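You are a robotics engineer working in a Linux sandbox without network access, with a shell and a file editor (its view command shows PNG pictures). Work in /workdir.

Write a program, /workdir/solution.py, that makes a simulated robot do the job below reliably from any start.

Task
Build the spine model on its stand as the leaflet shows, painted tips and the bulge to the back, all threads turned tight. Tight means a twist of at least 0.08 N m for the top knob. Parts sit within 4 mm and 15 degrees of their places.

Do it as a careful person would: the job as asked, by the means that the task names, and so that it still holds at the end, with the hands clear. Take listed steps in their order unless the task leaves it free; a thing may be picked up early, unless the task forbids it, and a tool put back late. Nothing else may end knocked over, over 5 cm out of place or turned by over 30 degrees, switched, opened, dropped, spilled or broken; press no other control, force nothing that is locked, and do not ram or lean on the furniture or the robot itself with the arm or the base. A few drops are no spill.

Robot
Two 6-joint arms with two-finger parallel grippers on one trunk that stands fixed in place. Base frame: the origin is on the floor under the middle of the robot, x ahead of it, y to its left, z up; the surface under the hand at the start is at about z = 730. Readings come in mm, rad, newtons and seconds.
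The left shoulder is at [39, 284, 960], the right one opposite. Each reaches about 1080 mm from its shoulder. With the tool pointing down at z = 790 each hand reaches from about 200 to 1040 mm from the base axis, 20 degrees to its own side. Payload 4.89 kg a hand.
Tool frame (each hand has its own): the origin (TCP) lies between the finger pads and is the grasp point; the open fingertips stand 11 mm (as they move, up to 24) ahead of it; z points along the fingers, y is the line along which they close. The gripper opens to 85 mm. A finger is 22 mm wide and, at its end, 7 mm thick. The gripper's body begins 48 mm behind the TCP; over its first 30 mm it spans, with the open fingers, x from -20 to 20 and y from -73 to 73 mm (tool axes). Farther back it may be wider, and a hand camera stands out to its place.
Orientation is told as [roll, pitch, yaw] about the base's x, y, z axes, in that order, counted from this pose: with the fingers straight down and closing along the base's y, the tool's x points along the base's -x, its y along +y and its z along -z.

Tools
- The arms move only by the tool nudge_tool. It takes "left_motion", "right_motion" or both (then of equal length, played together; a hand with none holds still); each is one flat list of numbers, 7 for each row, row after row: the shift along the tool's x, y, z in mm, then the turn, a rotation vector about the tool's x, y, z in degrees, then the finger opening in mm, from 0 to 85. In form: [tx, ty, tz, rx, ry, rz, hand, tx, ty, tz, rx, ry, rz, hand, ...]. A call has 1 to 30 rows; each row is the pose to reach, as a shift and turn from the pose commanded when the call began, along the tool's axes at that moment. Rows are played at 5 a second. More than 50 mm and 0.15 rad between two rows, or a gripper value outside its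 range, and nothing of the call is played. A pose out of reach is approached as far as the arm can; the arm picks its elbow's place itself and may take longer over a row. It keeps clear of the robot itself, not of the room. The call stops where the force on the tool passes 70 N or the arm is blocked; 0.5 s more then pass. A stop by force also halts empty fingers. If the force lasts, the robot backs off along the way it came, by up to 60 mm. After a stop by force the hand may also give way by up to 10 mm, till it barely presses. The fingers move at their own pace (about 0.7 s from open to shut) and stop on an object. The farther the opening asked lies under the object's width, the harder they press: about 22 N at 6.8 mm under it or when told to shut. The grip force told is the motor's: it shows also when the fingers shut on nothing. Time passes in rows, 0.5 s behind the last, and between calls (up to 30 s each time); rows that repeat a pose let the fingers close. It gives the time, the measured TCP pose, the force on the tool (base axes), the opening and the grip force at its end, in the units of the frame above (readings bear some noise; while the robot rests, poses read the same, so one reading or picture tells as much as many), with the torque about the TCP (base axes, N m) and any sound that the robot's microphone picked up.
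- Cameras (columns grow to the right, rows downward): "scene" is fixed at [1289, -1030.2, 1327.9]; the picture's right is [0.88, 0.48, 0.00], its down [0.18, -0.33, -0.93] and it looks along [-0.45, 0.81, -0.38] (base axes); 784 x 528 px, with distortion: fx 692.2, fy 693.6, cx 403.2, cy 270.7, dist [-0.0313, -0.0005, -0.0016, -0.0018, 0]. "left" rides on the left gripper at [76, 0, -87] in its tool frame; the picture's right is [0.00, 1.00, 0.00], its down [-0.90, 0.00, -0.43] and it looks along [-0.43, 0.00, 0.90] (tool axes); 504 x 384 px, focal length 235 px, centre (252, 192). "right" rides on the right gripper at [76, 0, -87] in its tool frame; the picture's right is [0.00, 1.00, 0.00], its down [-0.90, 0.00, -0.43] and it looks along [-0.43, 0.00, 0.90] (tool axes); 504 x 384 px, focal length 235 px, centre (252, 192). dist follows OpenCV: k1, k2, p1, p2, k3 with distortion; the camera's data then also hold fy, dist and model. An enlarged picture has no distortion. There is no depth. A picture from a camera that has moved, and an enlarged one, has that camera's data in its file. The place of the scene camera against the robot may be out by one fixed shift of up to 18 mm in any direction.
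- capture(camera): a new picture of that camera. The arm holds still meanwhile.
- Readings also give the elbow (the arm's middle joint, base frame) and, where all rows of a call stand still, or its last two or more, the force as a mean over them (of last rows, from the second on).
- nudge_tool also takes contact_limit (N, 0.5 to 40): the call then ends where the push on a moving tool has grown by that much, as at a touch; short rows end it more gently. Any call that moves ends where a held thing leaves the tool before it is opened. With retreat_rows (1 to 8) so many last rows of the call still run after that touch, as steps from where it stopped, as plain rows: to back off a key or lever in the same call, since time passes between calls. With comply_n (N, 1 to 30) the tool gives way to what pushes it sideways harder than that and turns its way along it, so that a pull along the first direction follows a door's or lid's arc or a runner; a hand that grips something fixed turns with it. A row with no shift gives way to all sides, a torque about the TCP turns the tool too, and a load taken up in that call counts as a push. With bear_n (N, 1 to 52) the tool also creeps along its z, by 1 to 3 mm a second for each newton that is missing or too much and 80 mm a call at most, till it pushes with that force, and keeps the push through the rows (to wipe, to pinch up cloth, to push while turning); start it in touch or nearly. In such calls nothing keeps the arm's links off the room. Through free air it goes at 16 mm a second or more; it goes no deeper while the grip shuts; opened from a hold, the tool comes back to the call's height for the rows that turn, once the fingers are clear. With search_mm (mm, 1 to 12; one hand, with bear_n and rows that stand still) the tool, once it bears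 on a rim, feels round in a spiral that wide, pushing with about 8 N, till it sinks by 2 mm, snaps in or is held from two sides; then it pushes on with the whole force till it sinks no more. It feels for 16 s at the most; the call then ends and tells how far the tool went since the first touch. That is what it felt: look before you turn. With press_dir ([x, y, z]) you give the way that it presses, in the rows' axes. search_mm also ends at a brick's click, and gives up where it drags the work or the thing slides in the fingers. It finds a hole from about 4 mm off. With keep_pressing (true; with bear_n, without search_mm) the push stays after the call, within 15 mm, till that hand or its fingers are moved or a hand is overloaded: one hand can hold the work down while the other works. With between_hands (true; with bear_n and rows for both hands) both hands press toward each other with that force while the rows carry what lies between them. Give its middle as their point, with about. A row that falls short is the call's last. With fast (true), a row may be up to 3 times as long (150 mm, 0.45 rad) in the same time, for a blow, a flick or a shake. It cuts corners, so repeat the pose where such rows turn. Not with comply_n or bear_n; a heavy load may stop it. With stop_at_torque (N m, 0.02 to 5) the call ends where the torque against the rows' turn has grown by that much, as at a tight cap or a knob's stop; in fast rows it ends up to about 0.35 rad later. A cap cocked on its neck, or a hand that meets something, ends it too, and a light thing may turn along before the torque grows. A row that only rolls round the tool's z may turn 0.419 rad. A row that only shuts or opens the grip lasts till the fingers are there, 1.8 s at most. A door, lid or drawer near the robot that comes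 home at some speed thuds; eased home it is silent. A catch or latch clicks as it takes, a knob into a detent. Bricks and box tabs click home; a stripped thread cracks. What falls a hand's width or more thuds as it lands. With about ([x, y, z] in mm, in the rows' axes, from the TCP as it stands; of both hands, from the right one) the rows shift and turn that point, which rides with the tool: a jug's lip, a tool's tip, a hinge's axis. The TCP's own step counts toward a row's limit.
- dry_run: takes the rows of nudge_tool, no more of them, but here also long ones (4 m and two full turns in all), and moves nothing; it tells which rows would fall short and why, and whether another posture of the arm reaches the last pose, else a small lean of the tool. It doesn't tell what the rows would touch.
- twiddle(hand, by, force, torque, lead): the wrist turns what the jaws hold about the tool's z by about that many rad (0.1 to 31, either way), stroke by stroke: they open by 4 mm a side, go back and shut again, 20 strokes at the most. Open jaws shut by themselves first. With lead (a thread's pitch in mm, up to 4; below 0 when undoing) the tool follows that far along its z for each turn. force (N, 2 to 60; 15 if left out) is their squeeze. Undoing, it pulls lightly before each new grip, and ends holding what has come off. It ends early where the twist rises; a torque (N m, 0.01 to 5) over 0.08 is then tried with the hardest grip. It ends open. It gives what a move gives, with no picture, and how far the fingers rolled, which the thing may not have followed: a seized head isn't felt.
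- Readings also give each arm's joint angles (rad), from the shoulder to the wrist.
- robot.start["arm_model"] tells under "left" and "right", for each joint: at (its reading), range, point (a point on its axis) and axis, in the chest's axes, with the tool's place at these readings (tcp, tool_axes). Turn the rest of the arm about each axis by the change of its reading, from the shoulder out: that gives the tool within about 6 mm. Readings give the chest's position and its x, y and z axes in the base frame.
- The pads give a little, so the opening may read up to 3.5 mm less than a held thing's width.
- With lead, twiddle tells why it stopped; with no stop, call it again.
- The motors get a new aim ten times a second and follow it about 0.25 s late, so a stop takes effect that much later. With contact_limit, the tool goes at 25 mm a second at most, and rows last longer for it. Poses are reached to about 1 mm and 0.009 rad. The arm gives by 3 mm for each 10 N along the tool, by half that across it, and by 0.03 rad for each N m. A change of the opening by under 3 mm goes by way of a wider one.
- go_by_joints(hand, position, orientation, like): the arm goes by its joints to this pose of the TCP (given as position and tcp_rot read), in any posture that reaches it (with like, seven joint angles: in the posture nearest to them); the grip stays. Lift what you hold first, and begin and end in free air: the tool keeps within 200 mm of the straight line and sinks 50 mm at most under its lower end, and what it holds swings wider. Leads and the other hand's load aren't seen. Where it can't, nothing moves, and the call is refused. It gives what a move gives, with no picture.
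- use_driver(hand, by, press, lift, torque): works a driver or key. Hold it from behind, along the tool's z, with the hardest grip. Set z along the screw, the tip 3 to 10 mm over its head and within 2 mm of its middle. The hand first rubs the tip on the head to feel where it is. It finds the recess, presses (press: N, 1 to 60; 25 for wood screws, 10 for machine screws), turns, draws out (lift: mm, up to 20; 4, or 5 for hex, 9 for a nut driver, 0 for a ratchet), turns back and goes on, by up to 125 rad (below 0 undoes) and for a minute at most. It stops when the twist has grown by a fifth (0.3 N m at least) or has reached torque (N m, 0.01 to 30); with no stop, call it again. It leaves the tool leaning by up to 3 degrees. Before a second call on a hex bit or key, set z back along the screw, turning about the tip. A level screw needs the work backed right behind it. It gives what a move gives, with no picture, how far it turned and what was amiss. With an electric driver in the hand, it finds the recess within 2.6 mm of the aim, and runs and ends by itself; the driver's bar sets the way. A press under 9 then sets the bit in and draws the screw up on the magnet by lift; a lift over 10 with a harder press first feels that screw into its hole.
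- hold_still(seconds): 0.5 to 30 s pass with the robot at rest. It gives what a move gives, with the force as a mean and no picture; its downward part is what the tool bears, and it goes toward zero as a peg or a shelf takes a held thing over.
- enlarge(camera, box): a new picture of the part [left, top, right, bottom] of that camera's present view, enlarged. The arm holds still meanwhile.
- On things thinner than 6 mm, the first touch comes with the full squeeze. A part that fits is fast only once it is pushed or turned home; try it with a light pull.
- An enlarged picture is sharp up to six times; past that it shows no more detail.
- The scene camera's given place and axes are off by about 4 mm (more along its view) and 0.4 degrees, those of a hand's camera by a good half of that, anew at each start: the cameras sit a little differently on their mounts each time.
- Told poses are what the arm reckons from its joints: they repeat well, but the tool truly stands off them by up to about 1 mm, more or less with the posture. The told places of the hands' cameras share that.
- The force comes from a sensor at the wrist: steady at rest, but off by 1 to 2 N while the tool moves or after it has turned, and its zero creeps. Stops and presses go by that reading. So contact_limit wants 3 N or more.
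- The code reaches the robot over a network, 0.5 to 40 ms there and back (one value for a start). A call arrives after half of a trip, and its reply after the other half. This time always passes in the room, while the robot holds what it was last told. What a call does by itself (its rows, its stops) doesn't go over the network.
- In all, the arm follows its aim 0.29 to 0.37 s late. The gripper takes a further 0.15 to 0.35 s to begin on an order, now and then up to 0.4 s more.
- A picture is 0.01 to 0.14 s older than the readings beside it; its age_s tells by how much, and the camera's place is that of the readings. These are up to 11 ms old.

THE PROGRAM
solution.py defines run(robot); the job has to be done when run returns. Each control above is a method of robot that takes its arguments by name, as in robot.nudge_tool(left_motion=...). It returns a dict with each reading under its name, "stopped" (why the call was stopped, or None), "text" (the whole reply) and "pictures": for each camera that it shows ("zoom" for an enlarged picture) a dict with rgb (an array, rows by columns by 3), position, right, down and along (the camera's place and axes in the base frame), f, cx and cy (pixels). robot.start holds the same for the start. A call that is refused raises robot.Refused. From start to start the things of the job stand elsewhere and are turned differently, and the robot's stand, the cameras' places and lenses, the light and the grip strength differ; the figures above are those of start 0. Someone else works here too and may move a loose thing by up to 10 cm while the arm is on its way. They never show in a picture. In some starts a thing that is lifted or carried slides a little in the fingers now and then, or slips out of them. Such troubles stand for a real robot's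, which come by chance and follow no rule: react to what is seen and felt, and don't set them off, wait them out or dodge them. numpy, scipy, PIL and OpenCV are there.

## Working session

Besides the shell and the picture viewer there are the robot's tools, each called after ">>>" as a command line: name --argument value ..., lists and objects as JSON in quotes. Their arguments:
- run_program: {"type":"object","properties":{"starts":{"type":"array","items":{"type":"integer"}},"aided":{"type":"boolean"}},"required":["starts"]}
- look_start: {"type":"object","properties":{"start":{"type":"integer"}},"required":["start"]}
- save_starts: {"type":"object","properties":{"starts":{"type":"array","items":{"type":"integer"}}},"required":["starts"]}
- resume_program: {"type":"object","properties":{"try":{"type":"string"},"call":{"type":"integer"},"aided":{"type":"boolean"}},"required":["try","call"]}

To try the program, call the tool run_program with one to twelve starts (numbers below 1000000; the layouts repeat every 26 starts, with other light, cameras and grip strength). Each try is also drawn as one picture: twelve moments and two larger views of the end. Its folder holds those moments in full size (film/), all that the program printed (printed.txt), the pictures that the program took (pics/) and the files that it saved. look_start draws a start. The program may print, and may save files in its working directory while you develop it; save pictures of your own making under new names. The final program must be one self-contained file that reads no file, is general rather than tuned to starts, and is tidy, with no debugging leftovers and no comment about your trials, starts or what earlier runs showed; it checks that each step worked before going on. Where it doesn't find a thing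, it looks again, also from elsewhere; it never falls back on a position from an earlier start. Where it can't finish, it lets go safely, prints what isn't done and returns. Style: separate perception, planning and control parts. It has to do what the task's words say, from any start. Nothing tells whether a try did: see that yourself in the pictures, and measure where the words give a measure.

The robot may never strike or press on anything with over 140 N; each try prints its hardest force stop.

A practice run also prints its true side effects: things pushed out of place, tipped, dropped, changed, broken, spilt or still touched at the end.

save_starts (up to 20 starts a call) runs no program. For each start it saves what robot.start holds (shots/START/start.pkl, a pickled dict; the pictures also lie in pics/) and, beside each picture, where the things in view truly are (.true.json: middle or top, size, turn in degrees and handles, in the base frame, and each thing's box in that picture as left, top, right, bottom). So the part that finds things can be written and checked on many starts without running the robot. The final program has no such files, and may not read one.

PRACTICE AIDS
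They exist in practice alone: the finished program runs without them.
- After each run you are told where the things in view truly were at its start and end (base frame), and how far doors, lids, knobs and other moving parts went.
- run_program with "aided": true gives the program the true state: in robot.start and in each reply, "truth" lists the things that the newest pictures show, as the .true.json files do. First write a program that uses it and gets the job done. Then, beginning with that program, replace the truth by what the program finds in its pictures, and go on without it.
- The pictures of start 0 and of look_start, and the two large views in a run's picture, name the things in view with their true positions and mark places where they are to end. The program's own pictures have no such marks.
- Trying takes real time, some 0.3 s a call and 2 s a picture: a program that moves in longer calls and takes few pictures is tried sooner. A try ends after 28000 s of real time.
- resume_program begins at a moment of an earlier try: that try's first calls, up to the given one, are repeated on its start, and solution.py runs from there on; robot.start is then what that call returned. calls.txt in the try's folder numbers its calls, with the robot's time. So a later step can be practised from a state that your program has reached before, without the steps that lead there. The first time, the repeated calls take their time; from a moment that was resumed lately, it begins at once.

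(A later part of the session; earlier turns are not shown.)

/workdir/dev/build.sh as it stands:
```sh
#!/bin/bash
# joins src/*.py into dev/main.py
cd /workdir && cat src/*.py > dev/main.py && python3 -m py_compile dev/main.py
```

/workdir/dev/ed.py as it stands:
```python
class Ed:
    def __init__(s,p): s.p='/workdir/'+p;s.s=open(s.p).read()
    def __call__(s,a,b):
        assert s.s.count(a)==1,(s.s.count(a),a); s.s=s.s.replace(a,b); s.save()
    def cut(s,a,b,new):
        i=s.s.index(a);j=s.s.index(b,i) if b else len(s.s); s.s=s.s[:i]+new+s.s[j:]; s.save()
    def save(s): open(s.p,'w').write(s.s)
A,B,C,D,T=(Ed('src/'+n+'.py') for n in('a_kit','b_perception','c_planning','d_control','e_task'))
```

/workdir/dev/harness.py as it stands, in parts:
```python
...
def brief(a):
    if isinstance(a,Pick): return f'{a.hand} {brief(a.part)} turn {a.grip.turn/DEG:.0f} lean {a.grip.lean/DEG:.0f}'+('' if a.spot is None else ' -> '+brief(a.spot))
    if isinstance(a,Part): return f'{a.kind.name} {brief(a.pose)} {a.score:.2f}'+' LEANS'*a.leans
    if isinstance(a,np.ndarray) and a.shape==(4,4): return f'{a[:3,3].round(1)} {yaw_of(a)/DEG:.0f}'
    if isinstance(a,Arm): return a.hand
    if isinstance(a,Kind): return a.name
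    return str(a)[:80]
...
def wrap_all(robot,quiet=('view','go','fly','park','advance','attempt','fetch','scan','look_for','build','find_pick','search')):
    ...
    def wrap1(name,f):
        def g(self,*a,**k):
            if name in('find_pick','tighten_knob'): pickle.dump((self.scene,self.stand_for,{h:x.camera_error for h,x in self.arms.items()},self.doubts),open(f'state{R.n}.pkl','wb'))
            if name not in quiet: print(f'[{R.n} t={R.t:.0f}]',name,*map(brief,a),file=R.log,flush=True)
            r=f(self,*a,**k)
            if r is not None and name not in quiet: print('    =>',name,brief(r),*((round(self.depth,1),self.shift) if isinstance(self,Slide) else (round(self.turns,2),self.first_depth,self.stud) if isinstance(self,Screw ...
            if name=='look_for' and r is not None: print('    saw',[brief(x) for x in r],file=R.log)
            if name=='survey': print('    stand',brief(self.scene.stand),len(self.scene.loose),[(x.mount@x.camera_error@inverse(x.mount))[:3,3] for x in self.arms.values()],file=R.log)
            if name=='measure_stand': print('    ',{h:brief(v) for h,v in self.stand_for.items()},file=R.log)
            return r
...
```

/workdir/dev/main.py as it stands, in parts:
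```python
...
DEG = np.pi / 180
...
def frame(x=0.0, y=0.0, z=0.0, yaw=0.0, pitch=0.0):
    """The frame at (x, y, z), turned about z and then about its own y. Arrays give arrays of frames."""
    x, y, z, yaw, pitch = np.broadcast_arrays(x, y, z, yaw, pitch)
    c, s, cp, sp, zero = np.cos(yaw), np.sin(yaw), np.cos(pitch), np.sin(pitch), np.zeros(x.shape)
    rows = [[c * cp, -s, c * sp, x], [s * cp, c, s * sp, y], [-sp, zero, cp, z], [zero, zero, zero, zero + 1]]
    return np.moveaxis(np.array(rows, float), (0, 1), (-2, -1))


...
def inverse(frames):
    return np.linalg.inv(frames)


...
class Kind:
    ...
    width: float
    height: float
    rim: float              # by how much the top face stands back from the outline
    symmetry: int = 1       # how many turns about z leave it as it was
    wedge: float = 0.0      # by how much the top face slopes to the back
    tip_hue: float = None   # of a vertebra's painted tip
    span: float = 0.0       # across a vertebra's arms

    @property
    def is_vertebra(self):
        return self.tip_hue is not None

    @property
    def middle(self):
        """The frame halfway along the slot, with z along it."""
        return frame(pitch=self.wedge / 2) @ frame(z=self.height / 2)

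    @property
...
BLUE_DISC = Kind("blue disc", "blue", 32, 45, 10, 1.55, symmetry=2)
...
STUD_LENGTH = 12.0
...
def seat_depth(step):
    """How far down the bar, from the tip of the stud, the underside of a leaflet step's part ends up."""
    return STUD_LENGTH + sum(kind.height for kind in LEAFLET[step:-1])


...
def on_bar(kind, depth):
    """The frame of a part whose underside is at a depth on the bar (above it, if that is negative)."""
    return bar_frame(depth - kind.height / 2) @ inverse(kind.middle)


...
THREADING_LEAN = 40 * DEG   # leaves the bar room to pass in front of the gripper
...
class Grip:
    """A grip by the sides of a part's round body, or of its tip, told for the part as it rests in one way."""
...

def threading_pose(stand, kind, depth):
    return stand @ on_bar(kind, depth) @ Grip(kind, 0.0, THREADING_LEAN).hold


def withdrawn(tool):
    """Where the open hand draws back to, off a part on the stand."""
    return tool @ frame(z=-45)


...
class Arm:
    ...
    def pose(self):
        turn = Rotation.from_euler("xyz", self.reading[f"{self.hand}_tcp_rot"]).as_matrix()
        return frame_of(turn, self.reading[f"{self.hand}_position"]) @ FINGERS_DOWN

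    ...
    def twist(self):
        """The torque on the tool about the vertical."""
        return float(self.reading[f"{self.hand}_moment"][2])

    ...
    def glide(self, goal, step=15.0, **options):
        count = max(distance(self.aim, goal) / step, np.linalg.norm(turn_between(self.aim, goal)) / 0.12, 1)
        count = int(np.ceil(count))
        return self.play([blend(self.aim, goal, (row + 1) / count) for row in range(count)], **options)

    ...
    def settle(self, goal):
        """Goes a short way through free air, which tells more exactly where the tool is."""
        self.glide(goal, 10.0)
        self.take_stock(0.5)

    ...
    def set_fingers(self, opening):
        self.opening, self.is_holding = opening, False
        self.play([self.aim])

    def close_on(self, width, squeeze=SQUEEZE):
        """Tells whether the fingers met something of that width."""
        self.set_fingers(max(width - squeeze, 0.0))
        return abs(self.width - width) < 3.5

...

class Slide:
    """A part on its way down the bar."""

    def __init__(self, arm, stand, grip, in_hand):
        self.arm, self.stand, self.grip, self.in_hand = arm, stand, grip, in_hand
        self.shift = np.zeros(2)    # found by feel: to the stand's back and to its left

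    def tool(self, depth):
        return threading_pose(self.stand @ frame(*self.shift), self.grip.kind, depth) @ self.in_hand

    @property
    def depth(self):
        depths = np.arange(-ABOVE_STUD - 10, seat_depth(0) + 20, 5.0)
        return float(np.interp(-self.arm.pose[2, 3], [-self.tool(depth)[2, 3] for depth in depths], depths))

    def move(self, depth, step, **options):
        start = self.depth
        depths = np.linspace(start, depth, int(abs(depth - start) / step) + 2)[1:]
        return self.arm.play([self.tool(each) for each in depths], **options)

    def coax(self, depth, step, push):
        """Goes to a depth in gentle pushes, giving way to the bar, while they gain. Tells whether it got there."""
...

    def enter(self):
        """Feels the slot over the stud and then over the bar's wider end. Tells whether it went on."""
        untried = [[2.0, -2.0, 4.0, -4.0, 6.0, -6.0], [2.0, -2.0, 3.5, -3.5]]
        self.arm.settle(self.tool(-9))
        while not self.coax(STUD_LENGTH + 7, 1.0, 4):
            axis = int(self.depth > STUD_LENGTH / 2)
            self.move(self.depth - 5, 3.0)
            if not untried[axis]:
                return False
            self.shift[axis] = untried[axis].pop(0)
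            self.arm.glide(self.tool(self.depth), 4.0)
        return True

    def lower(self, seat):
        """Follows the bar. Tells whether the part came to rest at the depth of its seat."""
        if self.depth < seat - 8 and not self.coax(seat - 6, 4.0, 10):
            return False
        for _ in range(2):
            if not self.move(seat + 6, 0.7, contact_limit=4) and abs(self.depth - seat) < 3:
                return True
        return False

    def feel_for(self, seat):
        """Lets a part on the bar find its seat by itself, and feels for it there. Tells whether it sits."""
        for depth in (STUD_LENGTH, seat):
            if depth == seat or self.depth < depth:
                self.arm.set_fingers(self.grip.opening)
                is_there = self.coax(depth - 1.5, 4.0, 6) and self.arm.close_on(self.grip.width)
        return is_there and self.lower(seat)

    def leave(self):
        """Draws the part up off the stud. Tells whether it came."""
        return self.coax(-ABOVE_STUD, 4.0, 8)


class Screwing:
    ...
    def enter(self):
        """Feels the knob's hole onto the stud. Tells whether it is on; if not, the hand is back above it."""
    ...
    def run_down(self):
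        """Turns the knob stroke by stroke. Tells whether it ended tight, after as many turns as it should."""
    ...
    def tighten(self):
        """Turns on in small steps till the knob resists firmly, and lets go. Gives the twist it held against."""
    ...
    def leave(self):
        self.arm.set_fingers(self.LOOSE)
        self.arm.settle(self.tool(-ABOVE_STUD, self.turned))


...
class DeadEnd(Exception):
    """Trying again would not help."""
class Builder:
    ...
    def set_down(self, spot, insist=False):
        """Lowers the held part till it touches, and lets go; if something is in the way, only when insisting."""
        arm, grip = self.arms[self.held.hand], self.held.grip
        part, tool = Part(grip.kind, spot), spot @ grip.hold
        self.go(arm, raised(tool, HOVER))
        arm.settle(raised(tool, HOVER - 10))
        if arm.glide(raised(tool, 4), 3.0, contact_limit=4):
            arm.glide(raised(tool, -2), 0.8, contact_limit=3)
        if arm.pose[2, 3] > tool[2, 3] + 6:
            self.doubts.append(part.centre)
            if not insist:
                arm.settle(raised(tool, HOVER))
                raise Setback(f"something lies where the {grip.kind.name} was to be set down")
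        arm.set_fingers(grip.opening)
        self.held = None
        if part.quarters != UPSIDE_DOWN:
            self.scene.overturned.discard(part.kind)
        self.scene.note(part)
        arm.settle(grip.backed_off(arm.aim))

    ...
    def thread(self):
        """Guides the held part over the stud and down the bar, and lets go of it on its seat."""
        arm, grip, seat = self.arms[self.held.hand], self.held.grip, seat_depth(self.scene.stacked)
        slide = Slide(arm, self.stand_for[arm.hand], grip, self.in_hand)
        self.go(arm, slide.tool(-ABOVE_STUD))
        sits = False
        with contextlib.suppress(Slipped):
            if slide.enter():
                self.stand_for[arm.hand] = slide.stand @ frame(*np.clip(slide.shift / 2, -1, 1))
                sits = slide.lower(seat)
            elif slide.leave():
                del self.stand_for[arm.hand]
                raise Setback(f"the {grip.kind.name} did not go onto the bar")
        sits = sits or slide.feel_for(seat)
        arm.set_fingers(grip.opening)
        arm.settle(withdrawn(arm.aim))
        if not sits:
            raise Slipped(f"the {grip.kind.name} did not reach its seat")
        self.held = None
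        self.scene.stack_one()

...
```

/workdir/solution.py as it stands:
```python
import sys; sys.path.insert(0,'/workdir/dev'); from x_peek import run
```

>>> resume_program --try "027_start1022" --call 231 --aided true

```text
start 1022: the program ran to its end; ended at 397 s after 3 calls; force stops 0; side effects: sp disc2 is still touched; picture: runs/031_start1022/film.png
truly, at the start (base frame, mm): large disc middle [861.0, -174.0, 735.0], turned 138.0 degrees; red marked vertebra middle [533.0, 38.0, 745.0], turned -45.0 degrees; bulging disc middle [798.0, -220.0, 735.0], turned 148.0 degrees; orange marked vertebra middle [385.0, 2.0, 745.0], turned 131.0 degrees; large disc middle [961.0, -253.0, 735.0], turned -161.0 degrees; yellow marked vertebra middle [495.0, -98.0, 744.0], turned 34.0 degrees; large disc middle [731.0, -263.0, 735.0], turned -170.0 degrees; green marked vertebra middle [688.0, 224.0, 744.0], turned -93.0 degrees; large disc middle [851.0, -265.0, 735.0], turned 114.0 degrees; teal marked vertebra middle [620.0, 136.0, 743.0], turned -44.0 degrees; small disc middle [651.0, -295.0, 734.0], turned 162.0 degrees; blue marked vertebra middle [609.0, -226.0, 742.0], turned 149.0 degrees; small disc middle [759.0, 69.0, 734.0], turned 42.0 degrees; purple marked vertebra middle [447.0, 113.0, 741.0], turned 10.0 degrees; small disc middle [845.0, 22.0, 734.0], turned 47.0 degrees; top knob middle [813.0, -133.0, 737.0], turned 41.0 degrees
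truly, at the end (base frame, mm): large disc middle [677.0, -52.0, 819.0], turned 134.0 degrees; red marked vertebra middle [688.0, -39.0, 844.0], turned -42.0 degrees; bulging disc middle [674.0, -55.0, 855.0], turned -45.0 degrees; orange marked vertebra middle [685.0, -42.0, 877.0], turned -43.0 degrees; large disc middle [682.0, -48.0, 1088.0], turned -45.0 degrees; yellow marked vertebra middle [495.0, -98.0, 744.0], turned 34.0 degrees; large disc middle [731.0, -263.0, 735.0], turned -170.0 degrees; green marked vertebra middle [688.0, 224.0, 744.0], turned -93.0 degrees; large disc middle [851.0, -265.0, 735.0], turned 114.0 degrees; teal marked vertebra middle [620.0, 136.0, 743.0], turned -44.0 degrees; small disc middle [651.0, -295.0, 734.0], turned 162.0 degrees; blue marked vertebra middle [609.0, -226.0, 742.0], turned 149.0 degrees; small disc middle [759.0, 69.0, 734.0], turned 42.0 degrees; purple marked vertebra middle [447.0, 113.0, 741.0], turned 10.0 degrees; small disc middle [845.0, 22.0, 734.0], turned 47.0 degrees; top knob middle [813.0, -133.0, 737.0], turned 41.0 degrees
None None
right 45.4 [ 676.6   -54.1  1108.     45.06   39.99] [-2.5 -6.4 -0.8]
```

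>>> resume_program --try "027_start1022" --call 257 --aided true

```text
start 1022: the program ran to its end; ended at 447 s after 3 calls; force stops 0; side effects: sp disc2 is still touched; picture: runs/032_start1022/film.png
truly, at the start (base frame, mm): large disc middle [861.0, -174.0, 735.0], turned 138.0 degrees; red marked vertebra middle [533.0, 38.0, 745.0], turned -45.0 degrees; bulging disc middle [798.0, -220.0, 735.0], turned 148.0 degrees; orange marked vertebra middle [385.0, 2.0, 745.0], turned 131.0 degrees; large disc middle [961.0, -253.0, 735.0], turned -161.0 degrees; yellow marked vertebra middle [495.0, -98.0, 744.0], turned 34.0 degrees; large disc middle [731.0, -263.0, 735.0], turned -170.0 degrees; green marked vertebra middle [688.0, 224.0, 744.0], turned -93.0 degrees; large disc middle [851.0, -265.0, 735.0], turned 114.0 degrees; teal marked vertebra middle [620.0, 136.0, 743.0], turned -44.0 degrees; small disc middle [651.0, -295.0, 734.0], turned 162.0 degrees; blue marked vertebra middle [609.0, -226.0, 742.0], turned 149.0 degrees; small disc middle [759.0, 69.0, 734.0], turned 42.0 degrees; purple marked vertebra middle [447.0, 113.0, 741.0], turned 10.0 degrees; small disc middle [845.0, 22.0, 734.0], turned 47.0 degrees; top knob middle [813.0, -133.0, 737.0], turned 41.0 degrees
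truly, at the end (base frame, mm): large disc middle [677.0, -52.0, 819.0], turned 134.0 degrees; red marked vertebra middle [688.0, -39.0, 844.0], turned -42.0 degrees; bulging disc middle [674.0, -55.0, 855.0], turned -45.0 degrees; orange marked vertebra middle [685.0, -42.0, 877.0], turned -44.0 degrees; large disc middle [955.0, -224.0, 737.0], turned -159.0 degrees; yellow marked vertebra middle [495.0, -98.0, 744.0], turned 34.0 degrees; large disc middle [731.0, -263.0, 735.0], turned -170.0 degrees; green marked vertebra middle [688.0, 224.0, 744.0], turned -93.0 degrees; large disc middle [851.0, -265.0, 735.0], turned 114.0 degrees; teal marked vertebra middle [620.0, 136.0, 743.0], turned -44.0 degrees; small disc middle [651.0, -295.0, 734.0], turned 162.0 degrees; blue marked vertebra middle [609.0, -226.0, 742.0], turned 149.0 degrees; small disc middle [759.0, 69.0, 734.0], turned 42.0 degrees; purple marked vertebra middle [447.0, 113.0, 741.0], turned 10.0 degrees; small disc middle [845.0, 22.0, 734.0], turned 47.0 degrees; top knob middle [813.0, -133.0, 737.0], turned 41.0 degrees
None None
right 44.3 [ 950.8  -218.3   758.2   -59.95   39.99] [ 0.5  0.6 -0.1]
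```

```bash
cd /workdir/dev && python3 - <<'EOF'
from ed import *
C('''def threading_pose(stand, kind, depth):
    return stand @ on_bar(kind, depth) @ Grip(kind, 0.0, THREADING_LEAN).hold
''','''def threading_pose(stand, kind, depth, turn=0.0):
    return stand @ on_bar(kind, depth) @ frame(yaw=turn) @ Grip(kind, 0.0, THREADING_LEAN).hold
''')
D.cut('class Slide:','    @property\n    def depth','''class Slide:
    """A part on its way down the bar to its seat."""
    ROLL = 8 * DEG      # by about this much a disc may roll between the fingers

    def __init__(self, arm, stand, seat, grip, in_hand):
        self.arm, self.stand, self.seat, self.grip, self.in_hand = arm, stand, seat, grip, in_hand
        self.shift = np.zeros(2)    # found by feel: to the stand's back and to its left
        self.turn = 0.0             # and about the bar

    def tool(self, depth):
        return threading_pose(self.stand @ frame(*self.shift), self.grip.kind, depth, self.turn) @ self.in_hand

''')
D.cut('    def enter(self):\n        """Feels the slot','    def leave(self):\n        """Draws the part','''    def enter(self):
        """Feels the slot over the stud and then over the bar's wider end. Tells whether it went on."""
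        at_stud = [2.0, -2.0, 4.0, -4.0, 6.0, -6.0]
        at_bar = [(left, turn) for left in (0.0, 2.5, -2.5) for turn in (0.0, self.ROLL, -self.ROLL)][1:]
        self.arm.settle(self.tool(-9))
        while not self.coax(min(STUD_LENGTH + 10, self.seat), 1.0, 4):
            untried = at_bar if self.depth > STUD_LENGTH / 2 else at_stud
            self.move(self.depth - 5, 3.0)
            if not untried:
                return False
            if untried is at_bar:
                self.shift[1], self.turn = untried.pop(0)
            else:
                self.shift[0] = untried.pop(0)
            self.arm.glide(self.tool(self.depth), 4.0)
        return True

    def lower(self):
        """Follows the bar. Tells whether the part came to rest at the depth of its seat."""
        if self.depth < self.seat - 8 and not self.coax(self.seat - 6, 4.0, 10):
            return False
        for _ in range(2):
            if not self.move(self.seat + 6, 0.7, contact_limit=4) and abs(self.depth - self.seat) < 3:
                return True
        return False

    def feel_for(self):
        """Lets a part on the bar find its seat by itself, and feels for it there. Tells whether it sits."""
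        for depth in (STUD_LENGTH, self.seat):
            if depth == self.seat or self.depth < depth:
                self.arm.set_fingers(self.grip.opening)
                is_there = self.coax(depth - 1.5, 4.0, 6) and self.arm.close_on(self.grip.width)
        return is_there and self.lower()

''')
T('''        arm, grip, seat = self.arms[self.held.hand], self.held.grip, seat_depth(self.scene.stacked)
        slide = Slide(arm, self.stand_for[arm.hand], grip, self.in_hand)
''','''        arm, grip = self.arms[self.held.hand], self.held.grip
        slide = Slide(arm, self.stand_for[arm.hand], seat_depth(self.scene.stacked), grip, self.in_hand)
''')
T("slide.lower(seat)","slide.lower()")
T("slide.feel_for(seat)","slide.feel_for()")
EOF
sed -i 's/(round(self.depth,1),self.shift) if/(round(self.depth,1),self.shift,round(self.turn\/DEG)) if/' harness.py
cd /workdir && bash dev/build.sh && python3 dev/lint.py
cat > dev/x_roll.py <<'EOF'
import sys; sys.path.insert(0,'/workdir/dev')
from harness import *
def run(robot):
    R=wrap_all(robot);b=Builder(R);arm=b.arms['right'];arm.opening=35;arm.is_holding=True
    g=Grip(BLUE_DISC,0.0,THREADING_LEAN)
    stand=arm.pose@inverse(threading_pose(np.eye(4),BLUE_DISC,-9));stand=frame(stand[0,3],stand[1,3],1074,45*DEG)
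    print(brief(stand))
    s=Slide(arm,stand,seat_depth(4),g,np.eye(4))
    print(s.enter(),s.lower())
    arm.set_fingers(g.opening);arm.settle(withdrawn(arm.aim))
EOF
echo "import sys; sys.path.insert(0,'/workdir/dev'); from x_roll import run" > solution.py
```

```text
unused def run 2050
0 []
```

>>> resume_program --try "027_start1022" --call 231

```text
start 1022: the program ran to its end; ended at 424 s after 11 calls; force stops 0; side effects: none; picture: runs/033_start1022/film.png
truly, at the start (base frame, mm): large disc middle [861.0, -174.0, 735.0], turned 138.0 degrees; red marked vertebra middle [533.0, 38.0, 745.0], turned -45.0 degrees; bulging disc middle [798.0, -220.0, 735.0], turned 148.0 degrees; orange marked vertebra middle [385.0, 2.0, 745.0], turned 131.0 degrees; large disc middle [961.0, -253.0, 735.0], turned -161.0 degrees; yellow marked vertebra middle [495.0, -98.0, 744.0], turned 34.0 degrees; large disc middle [731.0, -263.0, 735.0], turned -170.0 degrees; green marked vertebra middle [688.0, 224.0, 744.0], turned -93.0 degrees; large disc middle [851.0, -265.0, 735.0], turned 114.0 degrees; teal marked vertebra middle [620.0, 136.0, 743.0], turned -44.0 degrees; small disc middle [651.0, -295.0, 734.0], turned 162.0 degrees; blue marked vertebra middle [609.0, -226.0, 742.0], turned 149.0 degrees; small disc middle [759.0, 69.0, 734.0], turned 42.0 degrees; purple marked vertebra middle [447.0, 113.0, 741.0], turned 10.0 degrees; small disc middle [845.0, 22.0, 734.0], turned 47.0 degrees; top knob middle [813.0, -133.0, 737.0], turned 41.0 degrees
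truly, at the end (base frame, mm): large disc middle [677.0, -52.0, 819.0], turned 134.0 degrees; red marked vertebra middle [688.0, -39.0, 844.0], turned -42.0 degrees; bulging disc middle [674.0, -55.0, 855.0], turned -45.0 degrees; orange marked vertebra middle [685.0, -42.0, 877.0], turned -44.0 degrees; large disc middle [671.0, -59.0, 892.0], turned -45.0 degrees; yellow marked vertebra middle [495.0, -98.0, 744.0], turned 34.0 degrees; large disc middle [731.0, -263.0, 735.0], turned -170.0 degrees; green marked vertebra middle [688.0, 224.0, 744.0], turned -93.0 degrees; large disc middle [851.0, -265.0, 735.0], turned 114.0 degrees; teal marked vertebra middle [620.0, 136.0, 743.0], turned -44.0 degrees; small disc middle [651.0, -295.0, 734.0], turned 162.0 degrees; blue marked vertebra middle [609.0, -226.0, 742.0], turned 149.0 degrees; small disc middle [759.0, 69.0, 734.0], turned 42.0 degrees; purple marked vertebra middle [447.0, 113.0, 741.0], turned 10.0 degrees; small disc middle [845.0, 22.0, 734.0], turned 47.0 degrees; top knob middle [813.0, -133.0, 737.0], turned 41.0 degrees
[ 681.2  -49.6 1074. ] 45
True True
```

```bash
cd /workdir && dev/lg $(ls runs | tail -1) . 0 0 99
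```

```text
[2 t=0] enter
3 r 1 [676.6 -54.1 1108.2] [-2.1 -6.5 -0.8] 45.4  
4 r 30 {cl: 4} [676.5 -54.0 1078.7] [-0.3 0.6 -0.2] 45.4  
5 r 2 {cl: 4} [676.5 -54.1 1076.9] [-0.4 -0.4 0.0] 45.4  
=> enter True 22.0 [0. 0.] 0
[5 t=406] lower
6 r 16 {cl: 10} [675.2 -55.2 1017.8] [0.1 -0.4 0.3] 45.4  
7 r 16 {cl: 10} [668.0 -61.4 958.0] [0.4 0.1 -0.1] 45.4  
8 r 10 {cl: 10} [665.1 -64.9 917.9] [-0.8 -0.8 0.3] 45.4  
9 r 18 {cl: 4} [665.2 -65.2 912.5] [-0.2 0.0 0.6] 45.4 STOP 13 
=> lower True 187.2 [0. 0.] 0
10 r 1 [665.2 -65.2 912.5] [0.0 0.2 -0.5] 59.8  
11 r 5 [644.3 -85.7 946.1] [0.0 0.4 -0.8] 59.8  
```

>>> resume_program --try "027_start1022" --call 233

```text
start 1022: the program ran to its end; ended at 433 s after 11 calls; force stops 0; side effects: none; picture: runs/034_start1022/film.png
truly, at the start (base frame, mm): large disc middle [861.0, -174.0, 735.0], turned 138.0 degrees; red marked vertebra middle [533.0, 38.0, 745.0], turned -45.0 degrees; bulging disc middle [798.0, -220.0, 735.0], turned 148.0 degrees; orange marked vertebra middle [385.0, 2.0, 745.0], turned 131.0 degrees; large disc middle [961.0, -253.0, 735.0], turned -161.0 degrees; yellow marked vertebra middle [495.0, -98.0, 744.0], turned 34.0 degrees; large disc middle [731.0, -263.0, 735.0], turned -170.0 degrees; green marked vertebra middle [688.0, 224.0, 744.0], turned -93.0 degrees; large disc middle [851.0, -265.0, 735.0], turned 114.0 degrees; teal marked vertebra middle [620.0, 136.0, 743.0], turned -44.0 degrees; small disc middle [651.0, -295.0, 734.0], turned 162.0 degrees; blue marked vertebra middle [609.0, -226.0, 742.0], turned 149.0 degrees; small disc middle [759.0, 69.0, 734.0], turned 42.0 degrees; purple marked vertebra middle [447.0, 113.0, 741.0], turned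 10.0 degrees; small disc middle [845.0, 22.0, 734.0], turned 47.0 degrees; top knob middle [813.0, -133.0, 737.0], turned 41.0 degrees
truly, at the end (base frame, mm): large disc middle [677.0, -52.0, 819.0], turned 134.0 degrees; red marked vertebra middle [688.0, -39.0, 844.0], turned -42.0 degrees; bulging disc middle [674.0, -55.0, 855.0], turned -45.0 degrees; orange marked vertebra middle [685.0, -42.0, 877.0], turned -44.0 degrees; large disc middle [670.0, -59.0, 892.0], turned -54.0 degrees; yellow marked vertebra middle [495.0, -98.0, 744.0], turned 34.0 degrees; large disc middle [731.0, -263.0, 735.0], turned -170.0 degrees; green marked vertebra middle [688.0, 224.0, 744.0], turned -93.0 degrees; large disc middle [851.0, -265.0, 735.0], turned 114.0 degrees; teal marked vertebra middle [620.0, 136.0, 743.0], turned -44.0 degrees; small disc middle [651.0, -295.0, 734.0], turned 162.0 degrees; blue marked vertebra middle [609.0, -226.0, 742.0], turned 149.0 degrees; small disc middle [759.0, 69.0, 734.0], turned 42.0 degrees; purple marked vertebra middle [447.0, 113.0, 741.0], turned 10.0 degrees; small disc middle [845.0, 22.0, 734.0], turned 47.0 degrees; top knob middle [813.0, -133.0, 737.0], turned 41.0 degrees
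[ 680.5  -50.3 1074. ] 45
True True
```

```bash
cd /workdir && dev/lg $(ls runs | tail -1) . 0 0 99
```

```text
[2 t=0] enter
3 r 3 [676.4 -54.1 1108.6] [-0.2 -0.2 -0.5] 44.3  
4 r 30 {cl: 4} [675.7 -54.7 1078.9] [-2.2 -0.2 0.2] 44.3  
5 r 2 {cl: 4} [675.4 -54.8 1077.7] [-3.5 -0.6 1.5] 44.3  
=> enter True 21.2 [-0.35  0.14] 0
[5 t=415] lower
6 r 16 {cl: 10} [674.6 -55.5 1018.8] [-1.6 1.3 0.9] 44.3  
7 r 16 {cl: 10} [667.7 -62.1 958.5] [-0.5 1.6 -1.2] 44.3  
8 r 11 {cl: 10} [664.5 -65.5 917.8] [-1.0 0.5 0.6] 44.3  
9 r 18 {cl: 4} [664.5 -65.7 913.3] [0.0 0.5 0.7] 44.3 STOP 12 
=> lower True 186.4 [-0.35  0.28] 0
10 r 1 [664.5 -65.7 913.3] [0.1 0.1 -0.1] 58.7  
11 r 5 [643.8 -86.1 947.3] [0.3 0.5 -0.7] 58.7  
```

```bash
cd /workdir && sed -i 's/1074,45\*DEG)/1074,40*DEG)/; s/    print(s.enter(),s.lower())/    print(s.enter());s.stand=s.stand@frame(yaw=5*DEG);s.turn-=5*DEG;print(s.lower())/' dev/x_roll.py
```

```text
(no output)
```

>>> resume_program --try "027_start1022" --call 233

```text
start 1022: the program ran to its end; ended at 439 s after 14 calls; force stops 0; side effects: none; picture: runs/035_start1022/film.png
truly, at the start (base frame, mm): large disc middle [861.0, -174.0, 735.0], turned 138.0 degrees; red marked vertebra middle [533.0, 38.0, 745.0], turned -45.0 degrees; bulging disc middle [798.0, -220.0, 735.0], turned 148.0 degrees; orange marked vertebra middle [385.0, 2.0, 745.0], turned 131.0 degrees; large disc middle [961.0, -253.0, 735.0], turned -161.0 degrees; yellow marked vertebra middle [495.0, -98.0, 744.0], turned 34.0 degrees; large disc middle [731.0, -263.0, 735.0], turned -170.0 degrees; green marked vertebra middle [688.0, 224.0, 744.0], turned -93.0 degrees; large disc middle [851.0, -265.0, 735.0], turned 114.0 degrees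; teal marked vertebra middle [620.0, 136.0, 743.0], turned -44.0 degrees; small disc middle [651.0, -295.0, 734.0], turned 162.0 degrees; blue marked vertebra middle [609.0, -226.0, 742.0], turned 149.0 degrees; small disc middle [759.0, 69.0, 734.0], turned 42.0 degrees; purple marked vertebra middle [447.0, 113.0, 741.0], turned 10.0 degrees; small disc middle [845.0, 22.0, 734.0], turned 47.0 degrees; top knob middle [813.0, -133.0, 737.0], turned 41.0 degrees
truly, at the end (base frame, mm): large disc middle [677.0, -52.0, 819.0], turned 133.0 degrees; red marked vertebra middle [688.0, -39.0, 844.0], turned -42.0 degrees; bulging disc middle [674.0, -55.0, 855.0], turned -45.0 degrees; orange marked vertebra middle [685.0, -42.0, 877.0], turned -44.0 degrees; large disc middle [670.0, -59.0, 892.0], turned -51.0 degrees; yellow marked vertebra middle [495.0, -98.0, 744.0], turned 34.0 degrees; large disc middle [731.0, -263.0, 735.0], turned -170.0 degrees; green marked vertebra middle [688.0, 224.0, 744.0], turned -93.0 degrees; large disc middle [851.0, -265.0, 735.0], turned 114.0 degrees; teal marked vertebra middle [620.0, 136.0, 743.0], turned -44.0 degrees; small disc middle [651.0, -295.0, 734.0], turned 162.0 degrees; blue marked vertebra middle [609.0, -226.0, 742.0], turned 149.0 degrees; small disc middle [759.0, 69.0, 734.0], turned 42.0 degrees; purple marked vertebra middle [447.0, 113.0, 741.0], turned 10.0 degrees; small disc middle [845.0, 22.0, 734.0], turned 47.0 degrees; top knob middle [813.0, -133.0, 737.0], turned 41.0 degrees
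[ 680.5  -50.3 1074. ] 40
True
True
```

```bash
cd /workdir && dev/lg $(ls runs | tail -1) . 0 0 99
```

```text
[2 t=0] enter
3 r 3 [675.7 -53.2 1108.4] [-0.3 0.0 -0.4] 44.3  
4 r 30 {cl: 4} [675.3 -54.4 1084.0] [0.3 -0.3 1.5] 44.3 STOP 28 
5 r 8 {cl: 4} [675.3 -54.5 1084.1] [0.0 0.1 0.8] 44.3 STOP 4 
6 r 2 [676.0 -53.9 1089.3] [-0.7 -0.1 -1.0] 44.3  
7 r 2 [676.7 -54.9 1090.1] [0.0 -0.4 -0.3] 44.3  
8 r 14 {cl: 4} [676.0 -54.8 1077.7] [-0.8 0.5 0.5] 44.3 STOP 14 
=> enter True 21.2 [0. 0.] 8
[8 t=421] lower
9 r 16 {cl: 10} [675.1 -55.7 1018.8] [-0.6 0.5 0.5] 44.3  
10 r 16 {cl: 10} [668.6 -62.4 959.4] [-2.1 1.9 1.1] 44.3  
11 r 11 {cl: 10} [665.3 -65.5 917.8] [-0.4 0.2 -0.2] 44.3  
12 r 18 {cl: 4} [664.8 -65.7 913.3] [0.0 -0.3 0.6] 44.3 STOP 12 
=> lower True 186.4 [0.   0.33] 3
13 r 1 [664.8 -65.7 913.3] [0.0 -0.4 0.0] 58.7  
14 r 5 [645.5 -87.0 947.5] [-0.5 -0.4 -1.0] 58.7  
```

```bash
cd /workdir && bash dev/build.sh && cp dev/main.py solution.py
```

```text
(no output)
```

>>> run_program --starts '[1029,1031,1032,1034,1035,1036,1038]'

```text
start 1029: the program ran to its end; ended at 1248 s after 600 calls; force stops 0; side effects: none; picture: runs/036_start1029/film.png
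truly, at the start (base frame, mm): large disc middle [664.0, -237.0, 735.0], turned -22.0 degrees; red marked vertebra middle [612.0, 32.0, 745.0], turned 46.0 degrees; bulging disc middle [920.0, -202.0, 735.0], turned -120.0 degrees; orange marked vertebra middle [423.0, 25.0, 745.0], turned -67.0 degrees; large disc middle [938.0, -301.0, 735.0], turned 59.0 degrees; yellow marked vertebra middle [620.0, -117.0, 744.0], turned 35.0 degrees; large disc middle [797.0, -233.0, 735.0], turned 78.0 degrees; green marked vertebra middle [621.0, 222.0, 744.0], turned -3.0 degrees; large disc middle [905.0, -79.0, 735.0], turned 20.0 degrees; teal marked vertebra middle [833.0, 182.0, 743.0], turned -67.0 degrees; small disc middle [591.0, -215.0, 734.0], turned 29.0 degrees; blue marked vertebra middle [518.0, -53.0, 742.0], turned -71.0 degrees; small disc middle [981.0, -129.0, 734.0], turned -91.0 degrees; purple marked vertebra middle [534.0, 103.0, 741.0], turned 102.0 degrees; small disc middle [737.0, -372.0, 734.0], turned 8.0 degrees; top knob middle [840.0, 32.0, 737.0], turned 44.0 degrees
truly, at the end (base frame, mm): large disc middle [747.0, -51.0, 819.0], turned -45.0 degrees; red marked vertebra middle [759.0, -40.0, 844.0], turned -45.0 degrees; bulging disc middle [744.0, -54.0, 855.0], turned -46.0 degrees; orange marked vertebra middle [756.0, -43.0, 877.0], turned -45.0 degrees; large disc middle [744.0, -54.0, 964.0], turned -45.0 degrees; yellow marked vertebra middle [756.0, -44.0, 911.0], turned -47.0 degrees; large disc middle [740.0, -58.0, 892.0], turned 135.0 degrees; green marked vertebra middle [759.0, -40.0, 944.0], turned -45.0 degrees; large disc middle [741.0, -58.0, 928.0], turned 135.0 degrees; teal marked vertebra middle [762.0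, -36.0, 977.0], turned -45.0 degrees; small disc middle [747.0, -51.0, 997.0], turned -46.0 degrees; blue marked vertebra middle [765.0, -33.0, 1010.0], turned -45.0 degrees; small disc middle [751.0, -47.0, 1057.0], turned -45.0 degrees; purple marked vertebra middle [768.0, -33.0, 1041.0], turned -47.0 degrees; small disc middle [750.0, -48.0, 1028.0], turned 134.0 degrees; top knob middle [751.0, -48.0, 1070.0], turned 84.0 degrees
The spine model is built and its knob is tight.

start 1031: the program ran to its end; ended at 1213 s after 592 calls; force stops 0; side effects: none; picture: runs/036_start1031/film.png
truly, at the start (base frame, mm): large disc middle [916.0, -90.0, 735.0], turned 36.0 degrees; red marked vertebra middle [639.0, 87.0, 745.0], turned -38.0 degrees; bulging disc middle [819.0, -154.0, 735.0], turned 89.0 degrees; orange marked vertebra middle [485.0, 83.0, 745.0], turned -122.0 degrees; large disc middle [762.0, -214.0, 735.0], turned -60.0 degrees; yellow marked vertebra middle [601.0, -110.0, 744.0], turned 148.0 degrees; large disc middle [792.0, -292.0, 735.0], turned -74.0 degrees; green marked vertebra middle [678.0, 319.0, 744.0], turned -15.0 degrees; large disc middle [941.0, -246.0, 735.0], turned -18.0 degrees; teal marked vertebra middle [720.0, 154.0, 743.0], turned -45.0 degrees; small disc middle [728.0, -130.0, 734.0], turned 125.0 degrees; blue marked vertebra middle [561.0, 8.0, 742.0], turned 46.0 degrees; small disc middle [821.0, 210.0, 734.0], turned -170.0 degrees; purple marked vertebra middle [572.0, 172.0, 741.0], turned -90.0 degrees; small disc middle [847.0, -232.0, 734.0], turned 128.0 degrees; top knob middle [946.0, -146.0, 737.0], turned -34.0 degrees
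truly, at the end (base frame, mm): large disc middle [781.0, -20.0, 964.0], turned -46.0 degrees; red marked vertebra middle [794.0, -4.0, 844.0], turned -45.0 degrees; bulging disc middle [781.0, -20.0, 855.0], turned -46.0 degrees; orange marked vertebra middle [792.0, -8.0, 877.0], turned -46.0 degrees; large disc middle [784.0, -17.0, 819.0], turned -46.0 degrees; yellow marked vertebra middle [791.0, -7.0, 911.0], turned -41.0 degrees; large disc middle [776.0, -24.0, 892.0], turned -47.0 degrees; green marked vertebra middle [794.0, -5.0, 945.0], turned -46.0 degrees; large disc middle [778.0, -23.0, 928.0], turned 134.0 degrees; teal marked vertebra middle [798.0, -1.0, 977.0], turned -43.0 degrees; small disc middle [786.0, -13.0, 1028.0], turned 135.0 degrees; blue marked vertebra middle [802.0, 1.0, 1010.0], turned -45.0 degrees; small disc middle [787.0, -12.0, 1057.0], turned -45.0 degrees; purple marked vertebra middle [803.0, 4.0, 1041.0], turned -44.0 degrees; small disc middle [785.0, -16.0, 997.0], turned 135.0 degrees; top knob middle [786.0, -13.0, 1070.0], turned 42.0 degrees
The spine model is built and its knob is tight.

start 1032: the program ran to its end; ended at 1185 s after 580 calls; force stops 0; side effects: none; picture: runs/036_start1032/film.png
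truly, at the start (base frame, mm): large disc middle [661.0, -235.0, 735.0], turned 103.0 degrees; red marked vertebra middle [485.0, -8.0, 745.0], turned -47.0 degrees; bulging disc middle [769.0, -168.0, 735.0], turned 117.0 degrees; orange marked vertebra middle [328.0, 30.0, 745.0], turned 37.0 degrees; large disc middle [611.0, -167.0, 735.0], turned -125.0 degrees; yellow marked vertebra middle [525.0, -125.0, 744.0], turned -45.0 degrees; large disc middle [650.0, -328.0, 735.0], turned -1.0 degrees; green marked vertebra middle [592.0, 204.0, 744.0], turned -120.0 degrees; large disc middle [832.0, -217.0, 735.0], turned 111.0 degrees; teal marked vertebra middle [709.0, 152.0, 743.0], turned 10.0 degrees; small disc middle [735.0, -263.0, 734.0], turned -179.0 degrees; blue marked vertebra middle [383.0, -80.0, 742.0], turned -86.0 degrees; small disc middle [902.0, -34.0, 734.0], turned -146.0 degrees; purple marked vertebra middle [509.0, 119.0, 741.0], turned 133.0 degrees; small disc middle [880.0, -304.0, 734.0], turned -159.0 degrees; top knob middle [902.0, -210.0, 737.0], turned 133.0 degrees
truly, at the end (base frame, mm): large disc middle [669.0, -59.0, 891.0], turned 136.0 degrees; red marked vertebra middle [689.0, -40.0, 844.0], turned -45.0 degrees; bulging disc middle [674.0, -55.0, 855.0], turned -46.0 degrees; orange marked vertebra middle [685.0, -43.0, 877.0], turned -45.0 degrees; large disc middle [674.0, -55.0, 964.0], turned -45.0 degrees; yellow marked vertebra middle [685.0, -43.0, 911.0], turned -45.0 degrees; large disc middle [671.0, -57.0, 928.0], turned -45.0 degrees; green marked vertebra middle [689.0, -40.0, 944.0], turned -46.0 degrees; large disc middle [677.0, -52.0, 819.0], turned 135.0 degrees; teal marked vertebra middle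 [691.0, -36.0, 977.0], turned -44.0 degrees; small disc middle [679.0, -48.0, 1028.0], turned 135.0 degrees; blue marked vertebra middle [695.0, -33.0, 1010.0], turned -45.0 degrees; small disc middle [681.0, -47.0, 1057.0], turned 135.0 degrees; purple marked vertebra middle [696.0, -31.0, 1041.0], turned -44.0 degrees; small disc middle [678.0, -51.0, 997.0], turned -45.0 degrees; top knob middle [680.0, -48.0, 1070.0], turned -174.0 degrees
The spine model is built and its knob is tight.

start 1034: the program ran to its end; ended at 1234 s after 594 calls; force stops 0; side effects: none; picture: runs/036_start1034/film.png
truly, at the start (base frame, mm): large disc middle [670.0, -88.0, 735.0], turned 81.0 degrees; red marked vertebra middle [475.0, 20.0, 745.0], turned 3.0 degrees; bulging disc middle [926.0, 162.0, 735.0], turned 89.0 degrees; orange marked vertebra middle [333.0, -97.0, 745.0], turned -10.0 degrees; large disc middle [763.0, -80.0, 735.0], turned 95.0 degrees; yellow marked vertebra middle [587.0, -94.0, 744.0], turned 0.0 degrees; large disc middle [629.0, -176.0, 735.0], turned -91.0 degrees; green marked vertebra middle [371.0, 227.0, 744.0], turned -161.0 degrees; large disc middle [759.0, 58.0, 735.0], turned -81.0 degrees; teal marked vertebra middle [450.0, 118.0, 743.0], turned 0.0 degrees; small disc middle [765.0, -14.0, 734.0], turned 87.0 degrees; blue marked vertebra middle [458.0, -107.0, 742.0], turned -145.0 degrees; small disc middle [815.0, -101.0, 734.0], turned -90.0 degrees; purple marked vertebra middle [317.0, 13.0, 741.0], turned 33.0 degrees; small disc middle [748.0, -154.0, 734.0], turned 141.0 degrees; top knob middle [940.0, 94.0, 737.0], turned 35.0 degrees
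truly, at the end (base frame, mm): large disc middle [614.0, 33.0, 928.0], turned 179.0 degrees; red marked vertebra middle [614.0, 59.0, 844.0], turned 0.0 degrees; bulging disc middle [614.0, 37.0, 855.0], turned 0.0 degrees; orange marked vertebra middle [615.0, 54.0, 877.0], turned 0.0 degrees; large disc middle [615.0, 43.0, 819.0], turned 171.0 degrees; yellow marked vertebra middle [615.0, 55.0, 911.0], turned 0.0 degrees; large disc middle [615.0, 31.0, 891.0], turned -1.0 degrees; green marked vertebra middle [615.0, 59.0, 945.0], turned 0.0 degrees; large disc middle [614.0, 38.0, 964.0], turned 0.0 degrees; teal marked vertebra middle [614.0, 64.0, 977.0], turned 0.0 degrees; small disc middle [614.0, 46.0, 1057.0], turned 0.0 degrees; blue marked vertebra middle [615.0, 67.0, 1010.0], turned 0.0 degrees; small disc middle [614.0, 45.0, 1028.0], turned -1.0 degrees; purple marked vertebra middle [615.0, 70.0, 1041.0], turned -1.0 degrees; small disc middle [614.0, 43.0, 997.0], turned 180.0 degrees; top knob middle [615.0, 47.0, 1070.0], turned 64.0 degrees
The spine model is built and its knob is tight.

start 1035: the program ran to its end; ended at 1217 s after 577 calls; force stops 0; side effects: none; picture: runs/036_start1035/film.png
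truly, at the start (base frame, mm): large disc middle [839.0, -237.0, 735.0], turned -174.0 degrees; red marked vertebra middle [570.0, -7.0, 745.0], turned 80.0 degrees; bulging disc middle [828.0, -1.0, 735.0], turned 69.0 degrees; orange marked vertebra middle [394.0, 3.0, 745.0], turned 137.0 degrees; large disc middle [940.0, -184.0, 735.0], turned -29.0 degrees; yellow marked vertebra middle [591.0, -160.0, 744.0], turned -54.0 degrees; large disc middle [650.0, -321.0, 735.0], turned 143.0 degrees; green marked vertebra middle [574.0, 166.0, 744.0], turned -35.0 degrees; large disc middle [895.0, -53.0, 735.0], turned 142.0 degrees; teal marked vertebra middle [710.0, 138.0, 743.0], turned -168.0 degrees; small disc middle [707.0, -404.0, 734.0], turned -7.0 degrees; blue marked vertebra middle [443.0, -118.0, 742.0], turned 148.0 degrees; small disc middle [798.0, -168.0, 734.0], turned 0.0 degrees; purple marked vertebra middle [491.0, 92.0, 741.0], turned 103.0 degrees; small disc middle [747.0, -325.0, 734.0], turned 46.0 degrees; top knob middle [692.0, -232.0, 737.0], turned -143.0 degrees
truly, at the end (base frame, mm): large disc middle [709.0, -90.0, 964.0], turned 136.0 degrees; red marked vertebra middle [724.0, -75.0, 844.0], turned -45.0 degrees; bulging disc middle [709.0, -91.0, 855.0], turned -45.0 degrees; orange marked vertebra middle [721.0, -78.0, 877.0], turned -45.0 degrees; large disc middle [706.0, -93.0, 928.0], turned -43.0 degrees; yellow marked vertebra middle [720.0, -78.0, 911.0], turned -44.0 degrees; large disc middle [705.0, -94.0, 891.0], turned 135.0 degrees; green marked vertebra middle [723.0, -75.0, 945.0], turned -44.0 degrees; large disc middle [713.0, -87.0, 819.0], turned 135.0 degrees; teal marked vertebra middle [728.0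, -72.0, 977.0], turned -46.0 degrees; small disc middle [715.0, -83.0, 1057.0], turned 136.0 degrees; blue marked vertebra middle [729.0, -69.0, 1010.0], turned -45.0 degrees; small disc middle [713.0, -86.0, 997.0], turned -45.0 degrees; purple marked vertebra middle [732.0, -67.0, 1041.0], turned -46.0 degrees; small disc middle [715.0, -84.0, 1028.0], turned 135.0 degrees; top knob middle [716.0, -83.0, 1070.0], turned -117.0 degrees
The spine model is built and its knob is tight.

start 1036: the program ran to its end; ended at 1273 s after 629 calls; force stops 0; side effects: none; picture: runs/036_start1036/film.png
truly, at the start (base frame, mm): large disc middle [577.0, -44.0, 735.0], turned -49.0 degrees; red marked vertebra middle [607.0, 235.0, 745.0], turned 2.0 degrees; bulging disc middle [724.0, -96.0, 735.0], turned 148.0 degrees; orange marked vertebra middle [308.0, -78.0, 745.0], turned 139.0 degrees; large disc middle [817.0, 18.0, 735.0], turned 75.0 degrees; yellow marked vertebra middle [457.0, -72.0, 744.0], turned 32.0 degrees; large disc middle [710.0, 153.0, 735.0], turned -5.0 degrees; green marked vertebra middle [344.0, 292.0, 744.0], turned 162.0 degrees; large disc middle [711.0, 98.0, 735.0], turned -167.0 degrees; teal marked vertebra middle [381.0, 154.0, 743.0], turned -96.0 degrees; small disc middle [755.0, 18.0, 734.0], turned -92.0 degrees; blue marked vertebra middle [260.0, 42.0, 742.0], turned 11.0 degrees; small disc middle [678.0, -7.0, 734.0], turned 122.0 degrees; purple marked vertebra middle [363.0, 52.0, 741.0], turned -53.0 degrees; small disc middle [813.0, 227.0, 734.0], turned -177.0 degrees; top knob middle [826.0, -140.0, 737.0], turned 17.0 degrees
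truly, at the end (base frame, mm): large disc middle [565.0, 84.0, 928.0], turned 1.0 degrees; red marked vertebra middle [564.0, 109.0, 844.0], turned 0.0 degrees; bulging disc middle [564.0, 87.0, 855.0], turned 0.0 degrees; orange marked vertebra middle [564.0, 104.0, 877.0], turned 0.0 degrees; large disc middle [564.0, 88.0, 964.0], turned 0.0 degrees; yellow marked vertebra middle [565.0, 104.0, 911.0], turned -2.0 degrees; large disc middle [564.0, 92.0, 819.0], turned 1.0 degrees; green marked vertebra middle [566.0, 107.0, 945.0], turned -4.0 degrees; large disc middle [564.0, 82.0, 892.0], turned -179.0 degrees; teal marked vertebra middle [565.0, 114.0, 977.0], turned 0.0 degrees; small disc middle [564.0, 98.0, 1057.0], turned 0.0 degrees; blue marked vertebra middle [564.0, 117.0, 1010.0], turned 3.0 degrees; small disc middle [564.0, 96.0, 1028.0], turned 179.0 degrees; purple marked vertebra middle [566.0, 120.0, 1041.0], turned -2.0 degrees; small disc middle [565.0, 93.0, 997.0], turned -179.0 degrees; top knob middle [565.0, 97.0, 1070.0], turned 35.0 degrees
Setback: a part slipped out of the left hand.
The spine model is built and its knob is tight.

start 1038: the program ran to its end; ended at 1276 s after 636 calls; force stops 0; side effects: none; picture: runs/036_start1038/film.png
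truly, at the start (base frame, mm): large disc middle [575.0, -104.0, 735.0], turned -134.0 degrees; red marked vertebra middle [445.0, -30.0, 745.0], turned -103.0 degrees; bulging disc middle [923.0, 191.0, 735.0], turned -48.0 degrees; orange marked vertebra middle [334.0, -153.0, 745.0], turned 0.0 degrees; large disc middle [821.0, 119.0, 735.0], turned 41.0 degrees; yellow marked vertebra middle [464.0, -175.0, 744.0], turned 48.0 degrees; large disc middle [666.0, 196.0, 735.0], turned 10.0 degrees; green marked vertebra middle [418.0, 236.0, 744.0], turned 170.0 degrees; large disc middle [728.0, 30.0, 735.0], turned 97.0 degrees; teal marked vertebra middle [383.0, 80.0, 743.0], turned -73.0 degrees; small disc middle [511.0, 208.0, 734.0], turned 130.0 degrees; blue marked vertebra middle [668.0, -117.0, 742.0], turned -124.0 degrees; small disc middle [909.0, 43.0, 734.0], turned 41.0 degrees; purple marked vertebra middle [317.0, -18.0, 741.0], turned -95.0 degrees; small disc middle [737.0, 144.0, 734.0], turned -165.0 degrees; top knob middle [765.0, -83.0, 737.0], turned 43.0 degrees
truly, at the end (base frame, mm): large disc middle [614.0, 43.0, 819.0], turned 180.0 degrees; red marked vertebra middle [614.0, 59.0, 844.0], turned 0.0 degrees; bulging disc middle [615.0, 38.0, 855.0], turned -1.0 degrees; orange marked vertebra middle [616.0, 54.0, 877.0], turned 0.0 degrees; large disc middle [615.0, 31.0, 891.0], turned 0.0 degrees; yellow marked vertebra middle [615.0, 54.0, 911.0], turned 0.0 degrees; large disc middle [616.0, 38.0, 964.0], turned 0.0 degrees; green marked vertebra middle [614.0, 57.0, 945.0], turned 3.0 degrees; large disc middle [615.0, 34.0, 928.0], turned 180.0 degrees; teal marked vertebra middle [615.0, 63.0, 977.0], turned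 0.0 degrees; small disc middle [615.0, 47.0, 1028.0], turned -179.0 degrees; blue marked vertebra middle [614.0, 68.0, 1010.0], turned 1.0 degrees; small disc middle [615.0, 47.0, 1057.0], turned -1.0 degrees; purple marked vertebra middle [615.0, 70.0, 1041.0], turned 0.0 degrees; small disc middle [616.0, 43.0, 997.0], turned -180.0 degrees; top knob middle [615.0, 47.0, 1070.0], turned 35.0 degrees
The spine model is built and its knob is tight.
```

```bash
cd /workdir/dev && python3 - <<'EOF'
from ed import *
D('''        """Turns the knob stroke by stroke. Tells whether it ended tight, after as many turns as it should."""''',
  '''        """Turns the knob stroke by stroke till it is tight, and gives the twist. None if it does not get so."""''')
D('''                if self.tighten() >= self.TIGHT_TWIST and self.turns >= self.LEAST_TURNS:
                    return True
        return False
''','''                twist = self.tighten()
                if twist >= self.TIGHT_TWIST and self.turns >= self.LEAST_TURNS:
                    return twist
        return None
''')
T('''            is_tight = self.screwing.run_down()''','''            twist = self.screwing.run_down()''')
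T('''        if not is_tight:
            raise DeadEnd("the knob is on the stud, but does not come down tight")
''','''        if twist is None:
            raise DeadEnd("the knob is on the stud, but does not come down tight")
        print(f"The knob is tight: it holds against {twist:.2f} N m after {self.screwing.turns:.1f} turns.")
''')
T('print("The spine model is built and its knob is tight.")','print("The spine model is built.")')
EOF
cd /workdir && bash dev/build.sh && python3 dev/lint.py && cp dev/main.py solution.py; python3 -c "print([2002+l for l in (0,1,2,3,4,11,13,14,16,19,23,25)], 2002%26)"
```

```text
unused def run 2052
0 []
[2002, 2003, 2004, 2005, 2006, 2013, 2015, 2016, 2018, 2021, 2025, 2027] 0
```

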